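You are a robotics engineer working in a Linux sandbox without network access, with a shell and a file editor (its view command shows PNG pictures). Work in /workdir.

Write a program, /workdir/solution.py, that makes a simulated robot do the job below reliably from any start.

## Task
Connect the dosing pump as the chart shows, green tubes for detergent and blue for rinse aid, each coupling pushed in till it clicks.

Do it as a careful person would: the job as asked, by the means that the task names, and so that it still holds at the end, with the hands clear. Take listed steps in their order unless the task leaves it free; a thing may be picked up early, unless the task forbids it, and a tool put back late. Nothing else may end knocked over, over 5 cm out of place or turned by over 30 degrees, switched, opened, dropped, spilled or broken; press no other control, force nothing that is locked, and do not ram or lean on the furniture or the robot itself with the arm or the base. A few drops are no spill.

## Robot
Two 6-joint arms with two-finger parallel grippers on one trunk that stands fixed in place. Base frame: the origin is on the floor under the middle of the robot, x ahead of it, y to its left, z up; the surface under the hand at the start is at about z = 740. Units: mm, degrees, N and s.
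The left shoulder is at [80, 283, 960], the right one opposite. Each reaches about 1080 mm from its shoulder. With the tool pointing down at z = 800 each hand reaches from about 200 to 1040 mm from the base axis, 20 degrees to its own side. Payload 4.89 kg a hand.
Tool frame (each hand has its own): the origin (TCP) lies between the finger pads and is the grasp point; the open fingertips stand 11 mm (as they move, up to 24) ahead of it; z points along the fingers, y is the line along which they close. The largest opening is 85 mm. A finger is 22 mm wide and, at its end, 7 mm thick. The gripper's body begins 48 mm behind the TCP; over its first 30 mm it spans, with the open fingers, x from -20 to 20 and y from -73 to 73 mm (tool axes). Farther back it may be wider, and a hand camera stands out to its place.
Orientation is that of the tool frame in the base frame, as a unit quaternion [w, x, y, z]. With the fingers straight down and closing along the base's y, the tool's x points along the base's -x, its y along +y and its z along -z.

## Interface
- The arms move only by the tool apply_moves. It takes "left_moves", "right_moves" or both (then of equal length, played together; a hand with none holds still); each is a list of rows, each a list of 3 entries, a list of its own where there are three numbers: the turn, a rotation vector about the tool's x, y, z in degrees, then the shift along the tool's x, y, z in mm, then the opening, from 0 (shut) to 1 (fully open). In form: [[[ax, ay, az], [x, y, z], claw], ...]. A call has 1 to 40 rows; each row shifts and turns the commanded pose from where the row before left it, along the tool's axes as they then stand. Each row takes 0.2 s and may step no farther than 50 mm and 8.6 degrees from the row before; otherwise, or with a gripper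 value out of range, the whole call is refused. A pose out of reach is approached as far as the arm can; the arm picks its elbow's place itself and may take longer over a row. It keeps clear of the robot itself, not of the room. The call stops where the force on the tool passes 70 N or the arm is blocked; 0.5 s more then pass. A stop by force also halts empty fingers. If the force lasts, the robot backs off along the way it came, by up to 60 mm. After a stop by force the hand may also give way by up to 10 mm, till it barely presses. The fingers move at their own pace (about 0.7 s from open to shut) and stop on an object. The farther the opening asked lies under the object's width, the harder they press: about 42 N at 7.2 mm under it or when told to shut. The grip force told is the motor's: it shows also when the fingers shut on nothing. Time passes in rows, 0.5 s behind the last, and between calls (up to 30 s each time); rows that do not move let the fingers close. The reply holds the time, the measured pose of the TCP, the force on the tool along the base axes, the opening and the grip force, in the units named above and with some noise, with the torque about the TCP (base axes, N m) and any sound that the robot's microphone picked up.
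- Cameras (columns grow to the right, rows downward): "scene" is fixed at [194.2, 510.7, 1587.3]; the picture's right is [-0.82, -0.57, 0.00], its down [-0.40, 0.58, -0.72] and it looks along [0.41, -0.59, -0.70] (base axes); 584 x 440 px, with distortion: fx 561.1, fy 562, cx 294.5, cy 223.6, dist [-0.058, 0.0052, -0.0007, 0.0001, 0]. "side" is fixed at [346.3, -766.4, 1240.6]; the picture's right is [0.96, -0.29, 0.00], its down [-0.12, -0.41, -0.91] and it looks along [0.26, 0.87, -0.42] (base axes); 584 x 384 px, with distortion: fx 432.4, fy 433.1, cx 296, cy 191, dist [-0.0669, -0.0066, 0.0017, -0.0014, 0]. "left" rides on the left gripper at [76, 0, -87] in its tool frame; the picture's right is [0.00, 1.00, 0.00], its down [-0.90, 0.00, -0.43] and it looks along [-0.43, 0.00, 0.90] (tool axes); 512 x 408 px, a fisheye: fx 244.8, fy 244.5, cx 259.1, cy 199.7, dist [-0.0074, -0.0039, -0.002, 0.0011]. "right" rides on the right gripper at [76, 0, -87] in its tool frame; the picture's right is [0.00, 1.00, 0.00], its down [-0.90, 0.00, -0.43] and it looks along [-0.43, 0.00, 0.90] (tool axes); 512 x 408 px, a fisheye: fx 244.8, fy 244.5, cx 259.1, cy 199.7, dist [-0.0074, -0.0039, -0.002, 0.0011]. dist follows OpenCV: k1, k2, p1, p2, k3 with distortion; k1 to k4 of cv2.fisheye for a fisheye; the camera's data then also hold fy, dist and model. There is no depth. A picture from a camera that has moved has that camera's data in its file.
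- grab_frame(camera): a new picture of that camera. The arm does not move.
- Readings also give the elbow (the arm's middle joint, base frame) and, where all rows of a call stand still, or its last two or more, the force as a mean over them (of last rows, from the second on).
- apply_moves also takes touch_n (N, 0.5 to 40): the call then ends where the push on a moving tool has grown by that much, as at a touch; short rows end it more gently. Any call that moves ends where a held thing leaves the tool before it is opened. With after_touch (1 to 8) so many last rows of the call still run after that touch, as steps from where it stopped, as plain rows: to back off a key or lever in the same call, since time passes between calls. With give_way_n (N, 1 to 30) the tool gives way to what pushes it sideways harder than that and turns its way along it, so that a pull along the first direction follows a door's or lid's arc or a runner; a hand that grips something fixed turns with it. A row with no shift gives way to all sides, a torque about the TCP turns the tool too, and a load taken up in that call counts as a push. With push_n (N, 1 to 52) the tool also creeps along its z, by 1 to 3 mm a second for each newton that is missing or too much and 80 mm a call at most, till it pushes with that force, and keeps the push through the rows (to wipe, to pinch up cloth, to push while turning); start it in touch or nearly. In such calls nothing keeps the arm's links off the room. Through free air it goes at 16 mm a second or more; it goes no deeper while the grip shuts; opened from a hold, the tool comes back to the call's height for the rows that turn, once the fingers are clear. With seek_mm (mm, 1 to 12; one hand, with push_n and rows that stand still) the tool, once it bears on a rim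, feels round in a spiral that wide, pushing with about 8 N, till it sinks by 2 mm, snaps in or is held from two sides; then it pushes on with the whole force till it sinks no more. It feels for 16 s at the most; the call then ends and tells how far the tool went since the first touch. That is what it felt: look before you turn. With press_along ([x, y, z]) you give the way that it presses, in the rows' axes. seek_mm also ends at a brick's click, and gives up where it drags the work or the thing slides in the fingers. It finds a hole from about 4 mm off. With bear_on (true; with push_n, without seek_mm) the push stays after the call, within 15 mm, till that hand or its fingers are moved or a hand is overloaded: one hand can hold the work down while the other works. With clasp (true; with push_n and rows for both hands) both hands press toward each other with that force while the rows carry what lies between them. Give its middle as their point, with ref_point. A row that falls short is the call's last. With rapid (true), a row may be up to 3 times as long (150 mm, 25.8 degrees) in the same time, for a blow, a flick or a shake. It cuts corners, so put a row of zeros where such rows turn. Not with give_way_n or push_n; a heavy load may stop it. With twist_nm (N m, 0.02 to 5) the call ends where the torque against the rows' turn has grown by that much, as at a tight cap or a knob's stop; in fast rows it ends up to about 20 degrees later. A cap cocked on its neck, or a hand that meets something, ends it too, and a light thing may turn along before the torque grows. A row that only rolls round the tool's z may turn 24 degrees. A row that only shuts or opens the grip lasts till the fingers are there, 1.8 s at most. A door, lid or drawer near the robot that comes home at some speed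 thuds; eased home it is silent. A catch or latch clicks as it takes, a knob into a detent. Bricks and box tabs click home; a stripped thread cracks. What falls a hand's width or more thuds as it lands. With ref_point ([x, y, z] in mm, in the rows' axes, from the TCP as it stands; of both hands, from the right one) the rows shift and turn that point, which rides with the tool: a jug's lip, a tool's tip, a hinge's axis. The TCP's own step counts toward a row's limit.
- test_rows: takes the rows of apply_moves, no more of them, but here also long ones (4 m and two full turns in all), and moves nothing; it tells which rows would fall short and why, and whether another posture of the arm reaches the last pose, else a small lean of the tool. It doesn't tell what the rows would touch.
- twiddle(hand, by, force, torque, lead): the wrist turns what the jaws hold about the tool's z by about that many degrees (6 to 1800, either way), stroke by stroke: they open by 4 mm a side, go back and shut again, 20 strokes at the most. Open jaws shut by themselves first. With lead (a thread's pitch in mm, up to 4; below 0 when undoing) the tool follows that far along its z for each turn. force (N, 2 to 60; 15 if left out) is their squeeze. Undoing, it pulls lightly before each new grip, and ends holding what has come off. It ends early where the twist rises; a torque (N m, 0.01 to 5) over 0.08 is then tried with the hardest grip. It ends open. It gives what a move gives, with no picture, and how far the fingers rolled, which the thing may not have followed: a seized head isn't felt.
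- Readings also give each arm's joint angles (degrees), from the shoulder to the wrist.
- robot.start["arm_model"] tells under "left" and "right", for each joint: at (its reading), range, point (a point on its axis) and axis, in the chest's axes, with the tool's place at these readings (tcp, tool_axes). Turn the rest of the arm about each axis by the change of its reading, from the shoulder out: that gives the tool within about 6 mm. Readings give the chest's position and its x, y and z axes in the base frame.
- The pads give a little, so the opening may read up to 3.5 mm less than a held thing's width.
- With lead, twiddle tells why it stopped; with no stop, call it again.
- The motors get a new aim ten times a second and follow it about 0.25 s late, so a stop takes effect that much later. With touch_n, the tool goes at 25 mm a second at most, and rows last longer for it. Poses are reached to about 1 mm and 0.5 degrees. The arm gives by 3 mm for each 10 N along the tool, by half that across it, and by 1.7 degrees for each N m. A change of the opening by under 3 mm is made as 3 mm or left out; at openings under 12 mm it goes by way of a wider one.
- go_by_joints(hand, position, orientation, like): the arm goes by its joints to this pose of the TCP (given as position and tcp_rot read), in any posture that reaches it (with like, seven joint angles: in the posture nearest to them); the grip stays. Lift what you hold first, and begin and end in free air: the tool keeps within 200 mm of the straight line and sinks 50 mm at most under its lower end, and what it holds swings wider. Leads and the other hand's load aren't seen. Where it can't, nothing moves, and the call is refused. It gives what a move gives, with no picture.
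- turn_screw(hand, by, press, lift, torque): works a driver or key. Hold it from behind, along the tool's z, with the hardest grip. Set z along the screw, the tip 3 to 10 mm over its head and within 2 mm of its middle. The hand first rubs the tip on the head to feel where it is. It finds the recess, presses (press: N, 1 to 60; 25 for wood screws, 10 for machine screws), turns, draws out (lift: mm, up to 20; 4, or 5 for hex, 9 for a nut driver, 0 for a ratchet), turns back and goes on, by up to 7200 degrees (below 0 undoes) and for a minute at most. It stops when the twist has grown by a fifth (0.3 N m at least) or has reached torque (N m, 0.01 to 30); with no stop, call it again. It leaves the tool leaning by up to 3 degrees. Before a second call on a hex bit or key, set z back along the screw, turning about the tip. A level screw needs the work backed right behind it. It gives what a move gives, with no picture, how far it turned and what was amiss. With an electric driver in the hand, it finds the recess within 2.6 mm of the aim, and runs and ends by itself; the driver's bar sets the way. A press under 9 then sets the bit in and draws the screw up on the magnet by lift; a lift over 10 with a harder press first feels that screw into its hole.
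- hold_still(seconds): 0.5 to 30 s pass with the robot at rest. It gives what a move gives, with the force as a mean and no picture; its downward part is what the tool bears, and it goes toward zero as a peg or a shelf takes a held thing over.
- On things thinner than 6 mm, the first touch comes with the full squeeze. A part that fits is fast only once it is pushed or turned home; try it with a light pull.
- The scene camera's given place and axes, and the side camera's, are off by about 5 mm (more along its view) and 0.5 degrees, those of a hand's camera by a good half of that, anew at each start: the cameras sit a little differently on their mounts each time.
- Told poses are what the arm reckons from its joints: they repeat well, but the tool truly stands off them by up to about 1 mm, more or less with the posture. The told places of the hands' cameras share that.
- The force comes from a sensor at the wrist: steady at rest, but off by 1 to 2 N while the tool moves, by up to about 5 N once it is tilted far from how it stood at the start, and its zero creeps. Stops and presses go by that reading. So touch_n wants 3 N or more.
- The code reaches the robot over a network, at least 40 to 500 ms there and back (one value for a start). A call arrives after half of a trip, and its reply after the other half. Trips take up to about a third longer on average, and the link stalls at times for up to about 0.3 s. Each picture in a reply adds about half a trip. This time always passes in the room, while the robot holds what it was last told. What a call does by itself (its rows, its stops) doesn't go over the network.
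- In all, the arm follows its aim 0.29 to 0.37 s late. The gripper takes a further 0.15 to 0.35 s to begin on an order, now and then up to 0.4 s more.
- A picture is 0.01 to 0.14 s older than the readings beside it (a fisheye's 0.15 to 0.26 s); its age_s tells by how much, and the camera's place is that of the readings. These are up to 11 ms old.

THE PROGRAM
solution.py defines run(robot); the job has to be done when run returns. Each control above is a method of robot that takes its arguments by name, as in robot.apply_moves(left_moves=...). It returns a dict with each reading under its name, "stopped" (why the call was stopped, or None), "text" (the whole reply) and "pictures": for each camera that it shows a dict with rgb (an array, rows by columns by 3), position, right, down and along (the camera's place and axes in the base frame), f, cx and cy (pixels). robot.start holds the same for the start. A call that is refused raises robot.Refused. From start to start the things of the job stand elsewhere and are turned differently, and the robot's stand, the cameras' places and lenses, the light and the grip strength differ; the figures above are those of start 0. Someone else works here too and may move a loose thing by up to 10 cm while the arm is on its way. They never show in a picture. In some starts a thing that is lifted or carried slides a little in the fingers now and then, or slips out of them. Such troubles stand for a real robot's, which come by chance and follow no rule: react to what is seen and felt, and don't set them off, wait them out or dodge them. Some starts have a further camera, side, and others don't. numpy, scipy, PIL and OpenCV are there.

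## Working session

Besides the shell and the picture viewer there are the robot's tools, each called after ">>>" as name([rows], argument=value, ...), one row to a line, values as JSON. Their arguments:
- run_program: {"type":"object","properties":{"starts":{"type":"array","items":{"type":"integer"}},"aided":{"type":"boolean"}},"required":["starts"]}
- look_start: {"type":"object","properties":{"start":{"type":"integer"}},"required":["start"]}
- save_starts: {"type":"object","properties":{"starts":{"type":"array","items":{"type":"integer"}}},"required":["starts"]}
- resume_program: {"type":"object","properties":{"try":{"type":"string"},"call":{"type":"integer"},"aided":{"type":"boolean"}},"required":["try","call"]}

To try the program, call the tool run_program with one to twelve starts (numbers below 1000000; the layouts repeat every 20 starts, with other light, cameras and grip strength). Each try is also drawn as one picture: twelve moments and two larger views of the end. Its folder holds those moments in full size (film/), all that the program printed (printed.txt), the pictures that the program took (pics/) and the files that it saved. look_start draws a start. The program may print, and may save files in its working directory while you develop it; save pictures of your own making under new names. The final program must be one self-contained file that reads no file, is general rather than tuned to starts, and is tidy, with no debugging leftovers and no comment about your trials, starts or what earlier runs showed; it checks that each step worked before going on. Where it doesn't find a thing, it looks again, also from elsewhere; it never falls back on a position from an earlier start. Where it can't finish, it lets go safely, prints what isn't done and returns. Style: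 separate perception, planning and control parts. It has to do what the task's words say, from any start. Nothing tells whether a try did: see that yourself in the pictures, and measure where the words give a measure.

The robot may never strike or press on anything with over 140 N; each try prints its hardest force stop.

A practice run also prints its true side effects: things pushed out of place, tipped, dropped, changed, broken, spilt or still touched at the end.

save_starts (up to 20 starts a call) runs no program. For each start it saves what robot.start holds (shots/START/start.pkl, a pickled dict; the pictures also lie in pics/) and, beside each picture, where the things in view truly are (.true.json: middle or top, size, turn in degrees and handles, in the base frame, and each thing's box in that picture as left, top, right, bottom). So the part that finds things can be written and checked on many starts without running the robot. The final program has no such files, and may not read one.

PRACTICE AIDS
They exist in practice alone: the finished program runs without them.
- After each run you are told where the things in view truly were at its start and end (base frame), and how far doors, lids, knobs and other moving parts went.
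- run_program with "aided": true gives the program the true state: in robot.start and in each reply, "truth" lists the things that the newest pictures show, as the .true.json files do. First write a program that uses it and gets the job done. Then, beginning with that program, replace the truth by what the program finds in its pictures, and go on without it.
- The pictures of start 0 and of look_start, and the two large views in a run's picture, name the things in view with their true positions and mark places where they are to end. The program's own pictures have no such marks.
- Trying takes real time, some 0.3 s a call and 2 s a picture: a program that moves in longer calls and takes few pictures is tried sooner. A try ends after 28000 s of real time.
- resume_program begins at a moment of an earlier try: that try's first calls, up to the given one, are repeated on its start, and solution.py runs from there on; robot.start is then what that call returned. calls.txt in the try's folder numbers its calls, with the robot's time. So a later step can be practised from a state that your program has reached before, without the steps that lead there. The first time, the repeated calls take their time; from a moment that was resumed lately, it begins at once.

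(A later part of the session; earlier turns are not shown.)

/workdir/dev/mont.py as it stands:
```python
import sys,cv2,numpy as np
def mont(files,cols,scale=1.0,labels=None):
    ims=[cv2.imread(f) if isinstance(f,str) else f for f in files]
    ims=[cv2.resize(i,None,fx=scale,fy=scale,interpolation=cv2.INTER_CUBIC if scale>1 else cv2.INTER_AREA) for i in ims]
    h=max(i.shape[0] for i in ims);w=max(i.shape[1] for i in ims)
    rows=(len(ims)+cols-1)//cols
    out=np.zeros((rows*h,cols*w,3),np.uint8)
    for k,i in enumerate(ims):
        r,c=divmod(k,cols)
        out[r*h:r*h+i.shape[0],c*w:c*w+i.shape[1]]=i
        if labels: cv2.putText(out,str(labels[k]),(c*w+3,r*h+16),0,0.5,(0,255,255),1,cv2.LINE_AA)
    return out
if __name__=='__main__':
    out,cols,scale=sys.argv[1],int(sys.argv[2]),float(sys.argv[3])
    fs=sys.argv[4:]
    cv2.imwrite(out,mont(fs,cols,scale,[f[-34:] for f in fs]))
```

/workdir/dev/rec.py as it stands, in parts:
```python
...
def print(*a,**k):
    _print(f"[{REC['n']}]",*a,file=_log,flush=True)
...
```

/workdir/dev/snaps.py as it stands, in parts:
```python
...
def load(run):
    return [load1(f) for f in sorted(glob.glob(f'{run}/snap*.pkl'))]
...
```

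```bash
cd /workdir && cat src/p6_job.py dev/aid.py dev/aid2.py dev/rec.py dev/lib.py
```

```text
# ----------------------------------------------------------------------------
# The job
# ----------------------------------------------------------------------------

CONNECTIONS = (("box", "IN"), ("OUT", "injector"))
PARTNER = {one: other for pair in CONNECTIONS for one, other in (pair, pair[::-1])}
PICK_OPENING = 30.0
STANDOFF = 42.0
CLEAR_Z = TABLE_Z + 215.0
CARRY_Z = TABLE_Z + 105.0
GUARD_N, ENTRY_N, LATCH_N = 7.0, 10.0, 25.0


class Bench:
    """What both arms know: where the pump and the boxes stand."""

    def __init__(self, robot):
        readings = dict(robot.start)
        self.arms = {"green": Arm(robot, "left", readings), "blue": Arm(robot, "right", readings)}
        self.pump, self.boxes = None, {}

    def note_obstacles(self):
        boxes = [Block(frame, BOX_LOW, BOX_HIGH) for frame in self.boxes.values()]
        for arm in self.arms.values():
            arm.planner.obstacles = fixtures(self.pump) + boxes

    def find_row(self):
        """Looks down with both hands, from other places too if need be, for the pump and boxes."""
        for x, spread, tilt in ((545, 170, 20), (460, 210, 22), (620, 150, 24), (520, 260, 10)):
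            views = []
            for colour, arm in self.arms.items():
                arm.travel(Pose(np.array([x, COLOURS[colour] * spread, TABLE_Z + 360]), 0, tilt), 0)
            views = [arm.look() for arm in self.arms.values()]
            self.pump = spot_pump(views)
            if self.pump and all([self.find_box(colour, views) for colour in COLOURS]):
                return
        raise Setback("the pump and its boxes were not found")

    def find_box(self, colour, views):
        beside = self.pump.shifted(-30, COLOURS[colour] * 330, 0)
        guesses = [(self.boxes[colour], (8, 8, 0, 5, 0))] if colour in self.boxes else []
        for guess, spread in guesses + [(beside, (40, 40, 0, 20, 0)), (beside, (70, 70, 0, 35, 0))]:
            box = spot_box(views, colour, guess, spread)
            if box:
                self.boxes[colour] = box
                self.note_obstacles()
                return True
        return False

    def park(self, colour):
        arm = self.arms[colour]
        arm.opening = FULL_OPENING
        arm.travel(Pose(self.pump.at(-190, COLOURS[colour] * 410, 320), self.pump.heading), CLEAR_Z)


class Line:
    """Connects the two tubes of one colour with the arm on their side."""

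    def __init__(self, bench, colour):
        self.bench, self.colour, self.side = bench, colour, COLOURS[colour]
        self.arm = bench.arms[colour]
        self.pump, self.ports = bench.pump, {}

    # Looking

    def view_from(self, x, y, height, tilt):
        """A picture from this place before the pump (y toward this line's side), or from higher."""
        self.arm.opening = FULL_OPENING
        for rise in (0, 40, 100):
            eye = self.pump.at(x - rise, self.side * y, height + rise - PORT_HEIGHT)
            pose = Pose.looking_from(eye, self.pump.heading, tilt)
            if self.arm.planner.clearance(pose, FULL_OPENING) > 20:
                self.approach(pose, min(CLEAR_Z, max(pose.position[2], self.arm.pose.position[2])))
                return self.arm.look()
        raise Setback("there is no room to look")

    def calibrate(self):
        """Finds the camera's true place from the fingertips, seen against the bare bench."""
        pictures = []
        for x, y in ((-250, 330), (-240, 250), (-270, 170), (-230, 90), (-260, 0)):
            pictures.append(self.view_from(x, y, 320, -12).picture)
            brightest = dict(pictures[0], rgb=np.max([picture["rgb"] for picture in pictures], 0))
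            offset, seen = camera_offset(brightest, CAMERA_PLACE, CAMERA_AXES)
            print('   calib', offset.round(1), round(seen, 2))
            if len(pictures) > 1 and seen > 0.2:
                break
        self.arm.camera_place = CAMERA_PLACE + offset

    def measure_ports(self):
        """Measures the pump's and the injector's ports, and reads which is IN and which OUT."""
        views = [self.view_from(*place, 28) for place in ((-230, 0, 185), (-200, 58, 145), (-200, 190, 145))]
        pump = measure(views, pump_outlines, self.pump, (7, 6, 3, 2, 0))
        guess = pump and pump.shifted(0, self.side * INJECTOR_SPACING / 2, 0)
        injector = pump and measure(views, injector_outlines, guess, (2, 5, 0, 0, 0))
        if not injector:
            raise Setback("the ports were not seen clearly")
        ports = [pump.shifted(0, y, 0) for y in pump_port_places(self.colour)]
        ports.sort(key=lambda port: reads_out(views[:2], port))
        self.pump, self.ports = pump, {"IN": ports[0], "OUT": ports[1], "injector": injector}
        print('   pump', pump, 'inj', pump.to_local(injector.origin).round(1))

    def survey(self):
        views = [self.view_from(-200, 90, 320, 4), self.view_from(-265, 290, 320, 12)]
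        if not self.bench.find_box(self.colour, views):
            raise Setback("the box was not found")
        self.ports["box"] = self.bench.boxes[self.colour]
        self.ports["box"].origin[2] = self.pump.origin[2]
        return see_tubes(views, self.colour, self.pump, self.ports)

    # Moving

    def approach(self, goal, height):
        """Travels to a pose; under the boxes' tops it feels its way, as they may have been moved."""
        arm = self.arm
        route = arm.planner.route(arm.joints, arm.pose, goal, max(arm.width, arm.opening), height)
        if route is None:
            raise Setback(f"the {arm.side} arm finds no clear way")
        poses = route[0]
        free = len(poses)
        while free and poses[free - 1].position[2] < CLEAR_Z - 1:
            free -= 1
        if free:
            arm.go(*poses[:free])
        if poses[free:]:
            arm.go(*poses[free:], step=18, turn=6)

    def pick(self, coupling):
        """Takes a coupling by its barrel; gives its frame as it then lies in the fingers."""
        arm, views = self.arm, []
        arm.opening = PICK_OPENING
        for height, crossing, spread in ((130, CLEAR_Z, (6, 6, 0, 8, 0)), (35, 0, (3, 2, 3, 4, 4))):
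            self.approach(Pose.holding(replace(coupling, pitch=0)).moved(height * UP), crossing)
            views.append(arm.look())
            coupling = measure_coupling(views, self.colour, coupling, spread)
            if coupling is None:
                raise Setback("the coupling is no longer where it was")
        print('   truth err', truth_err(self, coupling))
        if coupling.origin[2] < TABLE_Z + BARREL_RADIUS + 2.5:
            coupling = Frame(np.append(coupling.origin[:2], TABLE_Z + BARREL_RADIUS), coupling.heading)
        goal = Pose.holding(coupling)
        arm.go(goal.moved(18 * UP))
        arm.settle(goal.moved(18 * UP))
        st = arm.follow([goal], touch_n=4)
        print('   down', st, (arm.pose.position - goal.position).round(1))
        if arm.pose.position[2] > goal.position[2] + 3.5:
            raise Setback("something lies under the fingers")
        arm.grip(0)
        print('   grip', arm.width, arm.read('ft_force'), (arm.pose.position - goal.position).round(1), truth_err(self, self.held(Frame(np.zeros(3)))))
        self.check_hold()
        return coupling

    def check_hold(self):
        if not 12.5 < self.arm.width < 17.5:
            raise Setback("the coupling is not in the fingers")

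    def held(self, offset):
        """The frame of the coupling in the fingers, which lies this far from its usual place."""
        pose = self.arm.pose
        usual = Frame(pose.position + GRASP_REACH * pose.rotation[:, 2], pose.heading,
                      pose.tilt - GRASP_TILT).shifted(GRASP_BEHIND_FRONT, 0, 0)
        return Frame(usual.to_base(offset.origin), usual.heading + offset.heading, usual.pitch + offset.pitch)

    def plug(self, coupling, name):
        arm, port = self.arm, self.ports[name]
        port = Frame(np.append(port.origin[:2], TABLE_Z + PORT_HEIGHT), port.heading)
        coupling = self.pick(coupling)
        usual = self.held(Frame(np.zeros(3)))
        offset = usual.to_local(coupling.origin) * [1, 0, 1]
        arm.go(arm.pose.at_height(CARRY_Z), step=15)
        self.check_hold()
        self.approach(Pose.holding(port.shifted(*(-offset - STANDOFF * FORWARD))), CARRY_Z)
        self.check_hold()
        arm.settle(Pose.holding(port.shifted(*(-offset - STANDOFF * FORWARD))))
        view = arm.look()
        print('   inhand truth', arm.width, offset.round(1), truth_err(self, self.held(Frame(offset))))
        seen = measure_coupling([view], self.colour, self.held(Frame(offset)), (3, 1, 3, 2, 0))
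        radius = 4.2 if name == "injector" else 4.7
        hole = fit([view], lambda *_: [hole_outline(radius=radius)], port, (0, 2.5, 2.5, 0, 0))
        print('   hole', port.to_local(hole.origin).round(1), contrast(view, [hole_outline(radius=radius)], hole).round(2))
        shift = port.to_local(hole.origin)[1] - (self.held(Frame(offset)).to_local(seen.origin)[1] if seen else 0)
        port = port.shifted(0, shift, 0)
        for dz in (0, 1.7, -1.7, 3.4, -3.4):
            aim = port.shifted(*(dz * UP - offset))
            arm.go(Pose.holding(aim.shifted(-TIP_LENGTH - 5, 0, 0)))
            arm.settle(Pose.holding(aim.shifted(-TIP_LENGTH - 5, 0, 0)))
            st = arm.follow([Pose.holding(aim.shifted(-2, 0, 0))], step=1.5, touch_n=ENTRY_N)
            depth = port.to_local(self.held(Frame(offset)).origin)[0] + TIP_LENGTH
            print('   entry', dz, round(depth, 1), bool(st), arm.read('ft_force'))
            if depth > 3.5:
                break
        else:
            raise Setback("the tip did not find the port")
        arm.heard = ""
        for _ in range(8):
            st = arm.push(port.forward, LATCH_N, 7)
            print('   push', st, port.to_local(self.held(Frame(offset)).origin).round(1), arm.read('ft_force'), arm.heard, arm.readings['clock'])
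            if "snap" in arm.heard:
                break
        arm.ease_off(port.forward)
        print('   eased', arm.read('ft_force'), truth_err(self, port.shifted(0,0,0)))
        self.let_go()

    def let_go(self):
        arm = self.arm
        arm.grip(PICK_OPENING)
        pose = arm.pose
        arm.go(pose.moved(-45 * pose.rotation[:, 2]), step=15)
        arm.travel(arm.pose.at_height(CLEAR_Z), 0)

    def connect(self):
        self.calibrate()
        self.measure_ports()
        self.failed = []
        for _ in range(8):
            try:
                tubes = self.survey()
                step = choose_plug(self, tubes)
                if step is None:
                    return
                print(self.colour, step[1], self.pump.to_local(step[0].origin).round(), round(step[0].heading), 't', self.arm.readings['clock'])
                self.failed.append(step[0].origin)
                self.plug(*step)
                self.failed.pop()
            except Setback as setback:
                print('SETBACK', setback)
                self.let_go()


def run(robot):
    bench = Bench(robot)
    bench.find_row()
    print(bench.pump, bench.boxes)
    bench.park("green")
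    for colour in ("blue", "green"):
        Line(bench, colour).connect()
        bench.park(colour)

# ---- dev aids
def truth_tubes(T,col):
    out=[]
    for i,t in enumerate(T):
        if t['name']==col+' dosing tube':
            ends=[]
            for c in T[i+1:i+3]:
                if c['name']!=col+' coupling': break
                cs=np.array(t['corners']);p=np.array(c['centre'],float)
                a=unit(p-cs[np.argmin(np.abs(np.linalg.norm(cs-p,axis=1)-23))])
                ends.append(Frame(p+10*a,heading_of(a),math.degrees(math.asin(a[2]))))
            out.append(ends)
    return out
def truth_err(line,frame):
    T=line.arm.readings.get('truth') or []
    cs=[c for c in T if c['name']==line.colour+' coupling']
    if not cs: return None
    c=min(cs,key=lambda c:np.linalg.norm(np.array(c['centre'])-frame.at(-10,0,0)))
    return (frame.to_local(c['centre'])+[10,0,0]).round(1),c['tilt']
def see_tubes(views,colour,pump,ports):
    T=REC['truth'];tubes=[]
    for ends in truth_tubes(T,colour):
        E=[]
        for f in ends:
            name=[n for n,p in ports.items() if np.linalg.norm(p.origin-f.origin)<8]
            E.append(End(f,name[0] if name else None))
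        tubes.append(Tube(E,None))
    print('  tubes',[[(e.port,*pump.to_local(e.frame.origin).round().tolist(),round(e.frame.heading)) for e in t.ends] for t in tubes])
    return tubes
def choose_plug(line,tubes):
    used={e.port for t in tubes for e in t.ends}
    opts=[]
    for t in tubes:
        if len(t.ends)<2: continue
        for e,o in (t.ends,t.ends[::-1]):
            if e.port: continue
            if o.port: name=PARTNER[o.port];cost=-1000
            else:
                pair=[p for p in CONNECTIONS if not set(p)&used][0]
                left=e.frame.to_local(o.frame.origin)[1]<0
                name=sorted(pair,key=lambda n:line.ports[n].origin[1])[int(left)]
                cost=-e.frame.origin[0]+(0 if left==(line.side>0) else 200)
            cl=line.arm.planner.clearance(Pose.holding(e.frame),PICK_OPENING)
            others=[x.frame.origin for u in tubes for x in u.ends if x is not e]
            if cl<3 or any(np.linalg.norm(f-e.frame.origin)<5 for f in line.failed): print('   skip',e.frame.origin.round(),round(cl)); continue
            opts.append((cost,len(opts),e.frame,name))
    return min(opts)[2:] if opts else None

# ---- recorder
import pickle,time
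REC={'n':0,'truth':None}
_run=run
class _Robot:
    def __init__(s,r): s.r=r; s.start=r.start; s.Refused=r.Refused
    def __getattr__(s,k): return getattr(s.r,k)
_look=Arm.look
def _look2(self):
    v=_look(self)
    import inspect
    tag='/'.join(f.function for f in inspect.stack()[1:4])
    REC['truth']=self.readings.get('truth')
    pic=dict(v.picture,rgb=cv2.imencode('.png',np.asarray(v.picture['rgb']))[1])
    pickle.dump(dict(pic=pic,tag=tag,cam=self.side,position=v.position,rotation=v.rotation,state={k:x for k,x in self.readings.items() if k not in('pictures','arm_model')}),open(f"snap{REC['n']:03d}.pkl",'wb'))
    v.n=REC['n']; REC['n']+=1
    return v
Arm.look=_look2
_play=Arm.play
_mv=open('moves.txt','w')
def _play2(self,rows,**o):
    st=_play(self,rows,**o);p=self.pose
    _print(f"[{REC['n']}] t={self.readings['clock']} {self.side} n={len(rows)} {({k:v for k,v in o.items() if k!='press_along'})} p={p.position.round(1)} h={p.heading:.1f} tilt={p.tilt:.1f} F={self.read('ft_force')} w={self.width} stop={st} {[l for l in self.readings['text'].splitlines() if 'heard' in l]}",file=_mv,flush=True)
    return st
Arm.play=_play2
_follow=Arm.follow
def _follow2(self,poses,*a,**o):
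    st=_follow(self,poses,*a,**o);_print('      err',(self.pose.position-poses[-1].position).round(1),file=_mv);return st
Arm.follow=_follow2
_print=print
_log=open('log.txt','w')
def print(*a,**k):
    _print(f"[{REC['n']}]",*a,file=_log,flush=True)
def run(robot):
    t=time.time()
    try: _run(robot)
    except Exception:
        import traceback; print(traceback.format_exc()); _print(traceback.format_exc()[-400:])
    print('real',round(time.time()-t),'cpu',round(time.process_time()))
import sys,glob,pickle,json,time
sys.path.insert(0,'/workdir/dev')
from mont import mont
from snaps import load
for _f in sorted(glob.glob('/workdir/src/p*.py')): exec(compile(open(_f).read(),_f,'exec'))
def quat_R(q): return Rotation.from_quat([q[1],q[2],q[3],q[0]]).as_matrix()
def camR(pic):
    u,_,vt=np.linalg.svd(np.column_stack([pic['right'],pic['down'],pic['along']]).astype(float));return u@vt
MR=np.array([[0,-.9027,-.4303],[1,0,0],[0,-.4303,.9027]]);MP=np.array([76.,0,-86.7])
def calib(S,h):
    P=[x['pic'] for x in S if x['cam']==h and x['state'][h+'_gripper_width']>84]
    pic=dict(P[0],rgb=np.max([p['rgb'] for p in P],0))
    return camera_offset(pic,MP,MR)
def mkview(x,off):
    h=x['cam'];R=camR(x['pic']);Rt=R@MR.T
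    return View(x['pic'],np.array(x['state'][h+'_position'])+Rt@(MP+off),R)
def warp(v,o,ex,ey,w,h):
    j,i=np.meshgrid(np.arange(w),np.arange(h))
    uv=v.project(np.asarray(o,float)+j[...,None]*np.asarray(ex,float)+i[...,None]*np.asarray(ey,float)).astype(np.float32)
    return cv2.remap(np.asarray(v.picture['rgb']),uv[...,0],uv[...,1],cv2.INTER_CUBIC)[...,::-1].copy()
def draw(v,outl,frame,im=None,k=2,col=(0,0,255)):
    if im is None: im=cv2.resize(np.asarray(v.picture['rgb'])[...,::-1],None,fx=k,fy=k,interpolation=cv2.INTER_CUBIC)
    for o in outl:
        for p in (v.project(frame.to_base(o.points))+.5)*k-.5: cv2.circle(im,tuple((p*16).round().astype(int).tolist()),10,col,-1,cv2.LINE_AA,4)
    return im
def sview(x): return View(x['pic'],x['position'],x['rotation'])
def spose(x): h=x['cam'];return Pose.of(np.array(x['state'][h+'_position'],float),quat_R(x['state'][h+'_tcp_rot']))
def usual(pose): return Frame(pose.position+GRASP_REACH*pose.rotation[:,2],pose.heading,pose.tilt-GRASP_TILT).shifted(GRASP_BEHIND_FRONT,0,0)
exec(open('/workdir/dev/aid.py').read())
def crop(v,im,p,k,w,h):
    u=v.project(p).round().astype(int);im=cv2.copyMakeBorder(im,h*k,h*k,w*k,w*k,0)
    return im[u[1]*k:(u[1]+2*h)*k,u[0]*k:(u[0]+2*w)*k][::-1,::-1].copy()
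import re,os
from snaps import load1
def pump_of(S):
    for x in S:
        if 'measure_ports' in x['tag']:
            side=1 if x['cam']=='left' else -1
            return Frame(x['position']+[230,0,0],0)
def surveys(run):
    S=load(run);p=pump_of(S);p.origin[2]=780;p.origin[:2]=np.round((p.origin[:2]-[40,30])/50)*50+[40,30];out=[]
    for i,x in enumerate(S[:-1]):
        if 'survey' in x['tag'] and 'survey' in S[i+1]['tag'] and abs(x['position'][1]-p.origin[1])<150: out.append((i,x,S[i+1]))
    return p,out
def ortho(v,p,side,k=1.6,z=745):
    y0=450 if side>0 else 130
    o=p.at(40,y0,0);o[2]=z
    return warp(v,o,[0,-k,0],[-k,0,0],int(580/k),int(370/k))
```

View /workdir/start0/pics/000_scene.png

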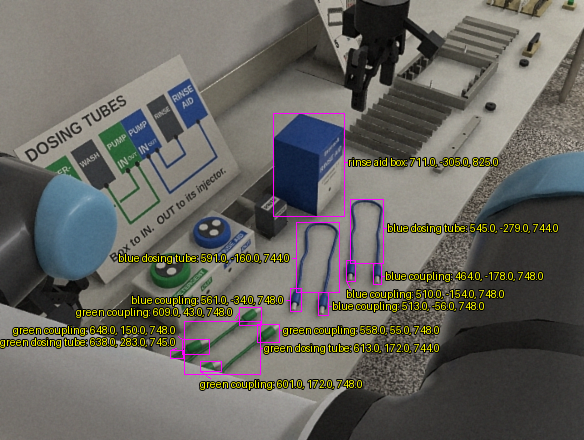

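```bash
cd /workdir && cat dev/sv.py dev/snaps.py dev/mont.py dev/e8.py; ls runs; nproc; free -g; python3 -c "import scipy,cv2,numpy;print(scipy.__version__,cv2.__version__,numpy.__version__)"; python3 dev/sv.py 2>&1 | tail -3
```

```text
from lib import *
ims=[];labs=[];N=int(sys.argv[1])
for spec in sys.argv[2:]:
    run,side=spec.split(':');p,L=surveys('runs/'+run);L=[l for l in L if l[1]['cam'][0]==side][:N]
    for i,a,b in L: ims.append(ortho(sview(a),p,1 if side=='l' else -1));labs.append(f'{run[4:]} {i}')
    while len(ims)%N: ims.append(ims[-1]*0);labs.append('')
cv2.imwrite('view/a.png',mont(ims,N,1,labs))
import pickle,glob,sys,cv2,numpy as np
sys.path.insert(0,'/workdir/dev')
from mont import mont
def load1(f):
    d=pickle.load(open(f,'rb'))
    if d['pic']['rgb'].ndim<3: d['pic']['rgb']=cv2.imdecode(d['pic']['rgb'],1)
    return d
def load(run):
    return [load1(f) for f in sorted(glob.glob(f'{run}/snap*.pkl'))]
if __name__=='__main__':
    run,cols,scale=sys.argv[1],int(sys.argv[2]),float(sys.argv[3])
    S=load(run)
    idx=[int(a) for a in sys.argv[4:]] or range(len(S))
    cv2.imwrite('/workdir/view/a.png',mont([S[i]['pic']['rgb'][::-1,::-1,::-1].copy() for i in idx],cols,scale,[f"{i} {S[i]['cam']} {S[i]['tag'][:24]}" for i in idx]))
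import sys,cv2,numpy as np
def mont(files,cols,scale=1.0,labels=None):
    ims=[cv2.imread(f) if isinstance(f,str) else f for f in files]
    ims=[cv2.resize(i,None,fx=scale,fy=scale,interpolation=cv2.INTER_CUBIC if scale>1 else cv2.INTER_AREA) for i in ims]
    h=max(i.shape[0] for i in ims);w=max(i.shape[1] for i in ims)
    rows=(len(ims)+cols-1)//cols
    out=np.zeros((rows*h,cols*w,3),np.uint8)
    for k,i in enumerate(ims):
        r,c=divmod(k,cols)
        out[r*h:r*h+i.shape[0],c*w:c*w+i.shape[1]]=i
        if labels: cv2.putText(out,str(labels[k]),(c*w+3,r*h+16),0,0.5,(0,255,255),1,cv2.LINE_AA)
    return out
if __name__=='__main__':
    out,cols,scale=sys.argv[1],int(sys.argv[2]),float(sys.argv[3])
    fs=sys.argv[4:]
    cv2.imwrite(out,mont(fs,cols,scale,[f[-34:] for f in fs]))
def run(robot):
    bench=Bench(robot);bench.find_row();bench.park('green')
    L=Line(bench,'blue');arm=L.arm;left=bench.arms['green'];P=bench.pump
    L.calibrate()
    left.go(Pose(P.at(-330,400,380),-70,30))
    left.look()
    tubes=sorted(truth_tubes(REC['truth'],'blue'),key=lambda t:-t[0].origin[0])
    def hold(x,y,z,h): return Pose.holding(Frame(P.at(x,y,z-40),h))
    L.pick(min(tubes[0],key=lambda f:f.origin[0]))
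    arm.go(arm.pose.at_height(1180),step=25);arm.go(hold(-120,150,420,0),step=25);arm.go(hold(-100,190,250,-30),hold(-100,170,60,-60),step=25);L.let_go()
    left.look()
    tubes=sorted(truth_tubes(REC['truth'],'blue'),key=lambda t:t[0].origin[1])
    s=1 if P.origin[0]>670 else -1
    L.pick(max(tubes[0],key=lambda f:s*f.origin[0]))
    def report(tag):
        left.look()
        ts=[t for t in truth_tubes(REC['truth'],'blue') if len(t)==2]
        h=L.held(Frame(np.zeros(3)))
        t=min(ts,key=lambda t:min(np.linalg.norm(f.origin-h.origin) for f in t))
        f=max(t,key=lambda f:np.linalg.norm(f.origin-h.origin))
        T=[u for u in REC['truth'] if u['name']=='blue dosing tube'];u=min(T,key=lambda u:u['centre'][1])
        print('R',tag,'free',((P.to_local(f.origin)-[0,-200,-40])*[1,s,1]).round(),round(f.heading*s),round(f.pitch),'minx',round(min(c[0] for c in u['corners'])-P.origin[0]),arm.width)
    arm.go(arm.pose.at_height(1180),step=25)
    for H in (420,350,300,250,200,150):
        arm.go(hold(-100,-200,H,0),step=25);report(f'hang {H}')
    for xh in (-60,-130):
      for dy in (0,100,200):
        for hh in (0,45):
            arm.go(arm.pose.at_height(1170),hold(xh,-200+s*dy,410,s*hh),step=30)
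            arm.go(hold(xh,-200+s*dy,300,s*hh),step=15)
            arm.go(hold(-42,-200,100,0),hold(-42,-200,40,0),hold(-18,-200,40,0),step=15)
            report(f'lay {xh} {dy} {hh}')
002_start3
003_start3
004_start3
005_start2
006_start0
006_start1
006_start2
006_start3
006_start4
006_start5
006_start6
006_start7
006_start8
006_start9
007_start3
008_start2
009_start2
010_start0
010_start12
010_start13
010_start14
010_start15
010_start17
010_start18
010_start3
010_start4
010_start6
010_start7
010_start8
011_start0
011_start11
011_start5
011_start9
2
               total        used        free      shared  buff/cache   available
Mem:               3           0           3           0           0           3
Swap:              0           0           0
1.16.1 4.12.0 2.3.5
    ims=[];labs=[];N=int(sys.argv[1])
                         ~~~~~~~~^^^
IndexError: list index out of range
```

```bash
cd /workdir && python3 dev/sv.py 4 010_start0:r 010_start0:l 010_start3:r 010_start3:l 010_start4:r 010_start4:l && cp view/a.png view/b.png && python3 - <<'E'
import cv2;print(cv2.imread('/workdir/view/a.png').shape)
E
```

```text
(1155, 1448, 3)
```

View /workdir/view/a.png

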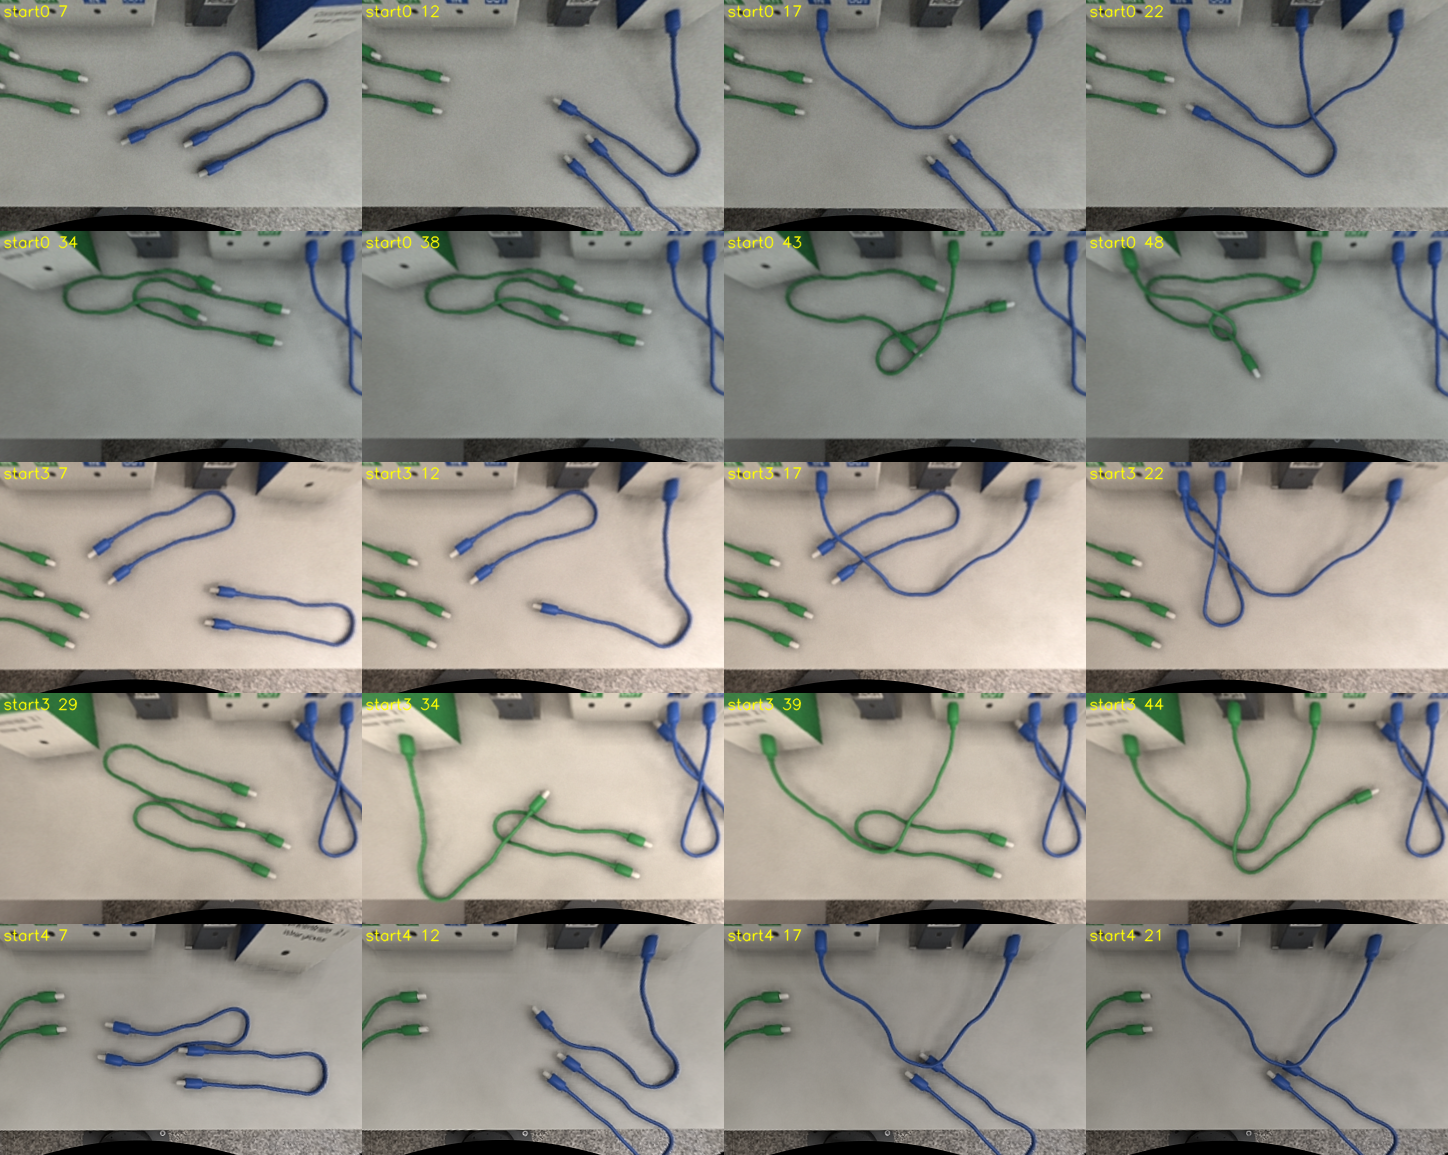

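```bash
cd /workdir && ls shots/0 shots/0/pics && python3 - <<'E'
import json
T=json.load(open('/workdir/shots/0/pics/000_scene.true.json'))
print(type(T), T if isinstance(T,dict) and len(str(T))<300 else '')
L=T if isinstance(T,list) else T.get('things')
for t in L: print({k:(v if k!='corners' else (len(v),v[:3])) for k,v in t.items()})
E
cat runs/006_start0/log.txt | head -20; ls runs/006_start0 runs/010_start0 | head -40
```

```text
shots/0:
pics
start.pkl

shots/0/pics:
000_left.json
000_left.png
000_left.true.json
000_right.json
000_right.png
000_right.true.json
000_scene.json
000_scene.png
000_scene.true.json
000_side.json
000_side.png
000_side.true.json
<class 'dict'> 
{'name': 'green dosing tube', 'centre': [613.0, 172.0, 744.0], 'corners': (4, [[564.0, 77.0, 748.0], [614.0, 65.0, 748.0], [652.0, 255.0, 743.0]]), 'top_z': 748.0, 'box': [184, 321, 260, 374]}
{'name': 'green coupling', 'centre': [558.0, 55.0, 748.0], 'size': [16.0, 16.0, 48.0], 'yaw': -179.0, 'tilt': 90, 'foot_top_z': [740.0, 756.0], 'box': [257, 324, 279, 342]}
{'name': 'green coupling', 'centre': [609.0, 43.0, 748.0], 'size': [16.0, 16.0, 48.0], 'yaw': -130.0, 'tilt': 90, 'foot_top_z': [740.0, 756.0], 'box': [239, 307, 261, 325]}
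{'name': 'green dosing tube', 'centre': [638.0, 283.0, 745.0], 'corners': (4, [[614.0, 372.0, 743.0], [611.0, 193.0, 748.0], [658.0, 171.0, 748.0]]), 'top_z': 749.0, 'box': [170, 350, 183, 358]}
{'name': 'green coupling', 'centre': [601.0, 172.0, 748.0], 'size': [16.0, 16.0, 48.0], 'yaw': -3.0, 'tilt': 90, 'foot_top_z': [740.0, 756.0], 'box': [200, 361, 221, 371]}
{'name': 'green coupling', 'centre': [648.0, 150.0, 748.0], 'size': [16.0, 16.0, 48.0], 'yaw': -44.0, 'tilt': 90, 'foot_top_z': [740.0, 756.0], 'box': [182, 339, 209, 354]}
{'name': 'blue dosing tube', 'centre': [545.0, -279.0, 744.0], 'corners': (4, [[475.0, -198.0, 748.0], [556.0, -360.0, 743.0], [603.0, -344.0, 743.0]]), 'top_z': 748.0, 'box': [350, 199, 383, 263]}
{'name': 'blue coupling', 'centre': [464.0, -178.0, 748.0], 'size': [16.0, 16.0, 48.0], 'yaw': -134.0, 'tilt': 90, 'foot_top_z': [740.0, 756.0], 'box': [373, 263, 381, 284]}
{'name': 'blue coupling', 'centre': [510.0, -154.0, 748.0], 'size': [16.0, 16.0, 48.0], 'yaw': -119.0, 'tilt': 90, 'foot_top_z': [740.0, 756.0], 'box': [346, 260, 355, 281]}
{'name': 'blue dosing tube', 'centre': [591.0, -160.0, 744.0], 'corners': (4, [[523.0, -77.0, 748.0], [599.0, -241.0, 743.0], [646.0, -227.0, 743.0]]), 'top_z': 748.0, 'box': [296, 222, 339, 292]}
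{'name': 'blue coupling', 'centre': [513.0, -56.0, 748.0], 'size': [16.0, 16.0, 48.0], 'yaw': -136.0, 'tilt': 90, 'foot_top_z': [740.0, 756.0], 'box': [318, 292, 328, 315]}
{'name': 'blue coupling', 'centre': [561.0, -34.0, 748.0], 'size': [16.0, 16.0, 48.0], 'yaw': -121.0, 'tilt': 90, 'foot_top_z': [740.0, 756.0], 'box': [290, 288, 301, 311]}
{'name': 'detergent box', 'centre': [706.0, 389.0, 825.0], 'size': [110.0, 109.0, 170.0], 'yaw': -74.0, 'tilt': 0, 'foot_top_z': [740.0, 910.0]}
{'name': 'rinse aid box', 'centre': [711.0, -305.0, 825.0], 'size': [110.0, 109.0, 170.0], 'yaw': -86.0, 'tilt': 0, 'foot_top_z': [740.0, 910.0], 'box': [273, 113, 344, 216]}
runs/006_start0:
calls.txt
film
film.png
pics
printed.txt
snap000.pkl
snap001.pkl
snap002.pkl
snap003.pkl
snap004.pkl
snap005.pkl
snap006.pkl
snap007.pkl
snap008.pkl
snap009.pkl
snap010.pkl
snap011.pkl
snap012.pkl
snap013.pkl
solution.py
truth.pkl

runs/010_start0:
calls.txt
film
film.png
log.txt
moves.txt
pics
printed.txt
snap000.pkl
snap001.pkl
snap002.pkl
snap003.pkl
snap004.pkl
snap005.pkl
snap006.pkl
snap007.pkl
snap008.pklcat: runs/006_start0/log.txt: No such file or directory
```

```bash
cd /workdir && python3 - <<'E'
import sys;sys.path.insert(0,'dev')
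from lib import *
ims=[]
for s in range(20):
    things=[]
    for c in ('scene','side','left','right'):
        f=f'shots/{s}/pics/000_{c}.true.json'
        if os.path.exists(f):
            T=json.load(open(f));things+=T['things']
    im=np.full((250,600,3),200,np.uint8)
    bx=[t for t in things if 'box' in t['name']]
    px=lambda p:(int(300-p[1]*.55),int((820-p[0])*.5))
    for t in things:
        col=(0,130,0) if 'green' in t['name'] or 'deter' in t['name'] else (200,0,0)
        if 'tube' in t['name']:
            cv2.polylines(im,[np.array([px(c) for c in t['corners']])],True,col,1)
        elif 'coupling' in t['name']: cv2.circle(im,px(t['centre']),4,col,-1)
        elif 'box' in t['name']:
            r=cv2.boxPoints(((t['centre'][0],t['centre'][1]),(110,110),t['yaw']))
            cv2.polylines(im,[np.array([px(c) for c in r])],True,col,2)
    ims.append(im)
cv2.imwrite('view/a.png',mont(ims,3,.8,list(range(20))))
E
```

```text
Traceback (most recent call last):
  File "<stdin>", line 16, in <module>
KeyError: 'corners'
```

View /workdir/view/a.png

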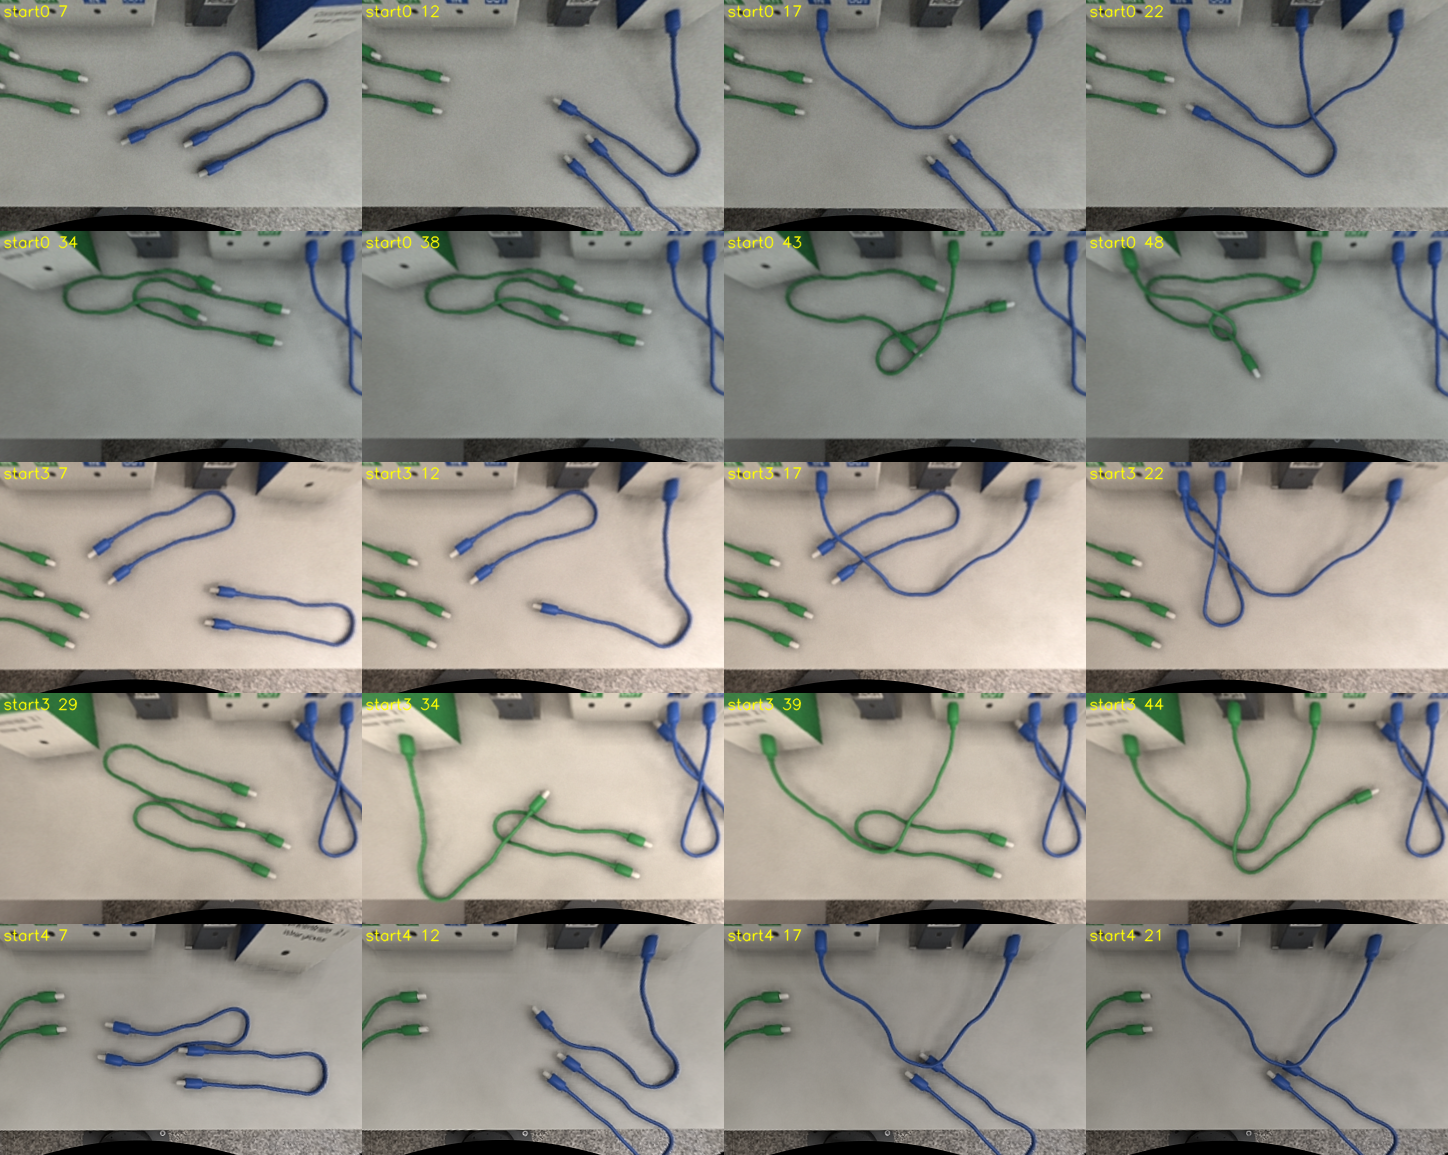

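```bash
cd /workdir && cat > dev/lay.py <<'E'
import sys;sys.path.insert(0,'dev')
from lib import *
ims=[]
for s in range(20):
    things=[]
    for c in ('scene','side','left','right'):
        f=f'shots/{s}/pics/000_{c}.true.json'
        if os.path.exists(f):
            T=json.load(open(f));things+=T['things']
    im=np.full((250,600,3),200,np.uint8)
    px=lambda p:(int(300-p[1]*.55),int((850-p[0])*.5))
    for t in things:
        col=(0,130,0) if 'green' in t['name'] or 'deter' in t['name'] else (200,0,0)
        if 'tube' in t['name']:
            if 'corners' not in t: print(s,t);continue
            cv2.polylines(im,[np.array([px(c) for c in t['corners']])],True,col,1)
        elif 'coupling' in t['name']: cv2.circle(im,px(t['centre']),4,col,-1)
        elif 'box' in t['name']:
            r=cv2.boxPoints(((t['centre'][0],t['centre'][1]),(110,110),t['yaw']))
            cv2.polylines(im,[np.array([px(c) for c in r])],True,col,2)
    ims.append(im)
cv2.imwrite('view/a.png',mont(ims,3,.8,list(range(20))))
E
python3 dev/lay.py
```

```text
4 {'name': 'tube chart', 'centre': [852.0, 61.0, 873.0], 'size': [420.0, 193.0, 265.0], 'yaw': -90.0, 'tilt': 0, 'foot_top_z': [740.0, 1005.0], 'box': [345, 111, 541, 252]}
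4 {'name': 'tube chart', 'centre': [852.0, 61.0, 873.0], 'size': [420.0, 193.0, 265.0], 'yaw': -90.0, 'tilt': 0, 'foot_top_z': [740.0, 1005.0], 'box': [94, 17, 272, 179]}
4 {'name': 'tube chart', 'centre': [852.0, 61.0, 873.0], 'size': [420.0, 193.0, 265.0], 'yaw': -90.0, 'tilt': 0, 'foot_top_z': [740.0, 1005.0], 'box': [28, 200, 259, 370]}
4 {'name': 'tube chart', 'centre': [852.0, 61.0, 873.0], 'size': [420.0, 193.0, 265.0], 'yaw': -90.0, 'tilt': 0, 'foot_top_z': [740.0, 1005.0], 'box': [302, 202, 518, 374]}
8 {'name': 'tube chart', 'centre': [846.0, 32.0, 873.0], 'size': [420.0, 193.0, 265.0], 'yaw': -96.0, 'tilt': 0, 'foot_top_z': [740.0, 1005.0], 'box': [391, 118, 593, 335]}
8 {'name': 'tube chart', 'centre': [846.0, 32.0, 873.0], 'size': [420.0, 193.0, 265.0], 'yaw': -96.0, 'tilt': 0, 'foot_top_z': [740.0, 1005.0], 'box': [344, 137, 443, 256]}
8 {'name': 'tube chart', 'centre': [846.0, 32.0, 873.0], 'size': [420.0, 193.0, 265.0], 'yaw': -96.0, 'tilt': 0, 'foot_top_z': [740.0, 1005.0], 'box': [0, 207, 194, 369]}
8 {'name': 'tube chart', 'centre': [846.0, 32.0, 873.0], 'size': [420.0, 193.0, 265.0], 'yaw': -96.0, 'tilt': 0, 'foot_top_z': [740.0, 1005.0], 'box': [245, 221, 451, 378]}
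9 {'name': 'tube chart', 'centre': [824.0, -71.0, 873.0], 'size': [420.0, 193.0, 265.0], 'yaw': -89.0, 'tilt': 0, 'foot_top_z': [740.0, 1005.0], 'box': [395, 10, 594, 257]}
9 {'name': 'tube chart', 'centre': [824.0, -71.0, 873.0], 'size': [420.0, 193.0, 265.0], 'yaw': -89.0, 'tilt': 0, 'foot_top_z': [740.0, 1005.0], 'box': [267, -11, 436, 120]}
9 {'name': 'tube chart', 'centre': [824.0, -71.0, 873.0], 'size': [420.0, 193.0, 265.0], 'yaw': -89.0, 'tilt': 0, 'foot_top_z': [740.0, 1005.0], 'box': [0, 188, 224, 364]}
9 {'name': 'tube chart', 'centre': [824.0, -71.0, 873.0], 'size': [420.0, 193.0, 265.0], 'yaw': -89.0, 'tilt': 0, 'foot_top_z': [740.0, 1005.0], 'box': [275, 226, 477, 370]}
12 {'name': 'tube chart', 'centre': [875.0, 125.0, 873.0], 'size': [420.0, 193.0, 265.0], 'yaw': -88.0, 'tilt': 0, 'foot_top_z': [740.0, 1005.0], 'box': [337, 57, 472, 225]}
12 {'name': 'tube chart', 'centre': [875.0, 125.0, 873.0], 'size': [420.0, 193.0, 265.0], 'yaw': -88.0, 'tilt': 0, 'foot_top_z': [740.0, 1005.0], 'box': [360, 87, 484, 220]}
12 {'name': 'tube chart', 'centre': [875.0, 125.0, 873.0], 'size': [420.0, 193.0, 265.0], 'yaw': -88.0, 'tilt': 0, 'foot_top_z': [740.0, 1005.0], 'box': [59, 209, 277, 366]}
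12 {'name': 'tube chart', 'centre': [875.0, 125.0, 873.0], 'size': [420.0, 193.0, 265.0], 'yaw': -88.0, 'tilt': 0, 'foot_top_z': [740.0, 1005.0], 'box': [311, 232, 507, 387]}
14 {'name': 'tube chart', 'centre': [890.0, 49.0, 873.0], 'size': [420.0, 193.0, 265.0], 'yaw': -87.0, 'tilt': 0, 'foot_top_z': [740.0, 1005.0], 'box': [261, 137, 464, 285]}
14 {'name': 'tube chart', 'centre': [890.0, 49.0, 873.0], 'size': [420.0, 193.0, 265.0], 'yaw': -87.0, 'tilt': 0, 'foot_top_z': [740.0, 1005.0], 'box': [354, 142, 452, 235]}
14 {'name': 'tube chart', 'centre': [890.0, 49.0, 873.0], 'size': [420.0, 193.0, 265.0], 'yaw': -87.0, 'tilt': 0, 'foot_top_z': [740.0, 1005.0], 'box': [58, 218, 266, 388]}
14 {'name': 'tube chart', 'centre': [890.0, 49.0, 873.0], 'size': [420.0, 193.0, 265.0], 'yaw': -87.0, 'tilt': 0, 'foot_top_z': [740.0, 1005.0], 'box': [294, 223, 489, 371]}
16 {'name': 'tube chart', 'centre': [872.0, -74.0, 873.0], 'size': [420.0, 193.0, 265.0], 'yaw': -88.0, 'tilt': 0, 'foot_top_z': [740.0, 1005.0], 'box': [334, 69, 562, 201]}
16 {'name': 'tube chart', 'centre': [872.0, -74.0, 873.0], 'size': [420.0, 193.0, 265.0], 'yaw': -88.0, 'tilt': 0, 'foot_top_z': [740.0, 1005.0], 'box': [270, -12, 466, 132]}
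16 {'name': 'tube chart', 'centre': [872.0, -74.0, 873.0], 'size': [420.0, 193.0, 265.0], 'yaw': -88.0, 'tilt': 0, 'foot_top_z': [740.0, 1005.0], 'box': [-7, 203, 223, 384]}
16 {'name': 'tube chart', 'centre': [872.0, -74.0, 873.0], 'size': [420.0, 193.0, 265.0], 'yaw': -88.0, 'tilt': 0, 'foot_top_z': [740.0, 1005.0], 'box': [275, 204, 525, 399]}
```

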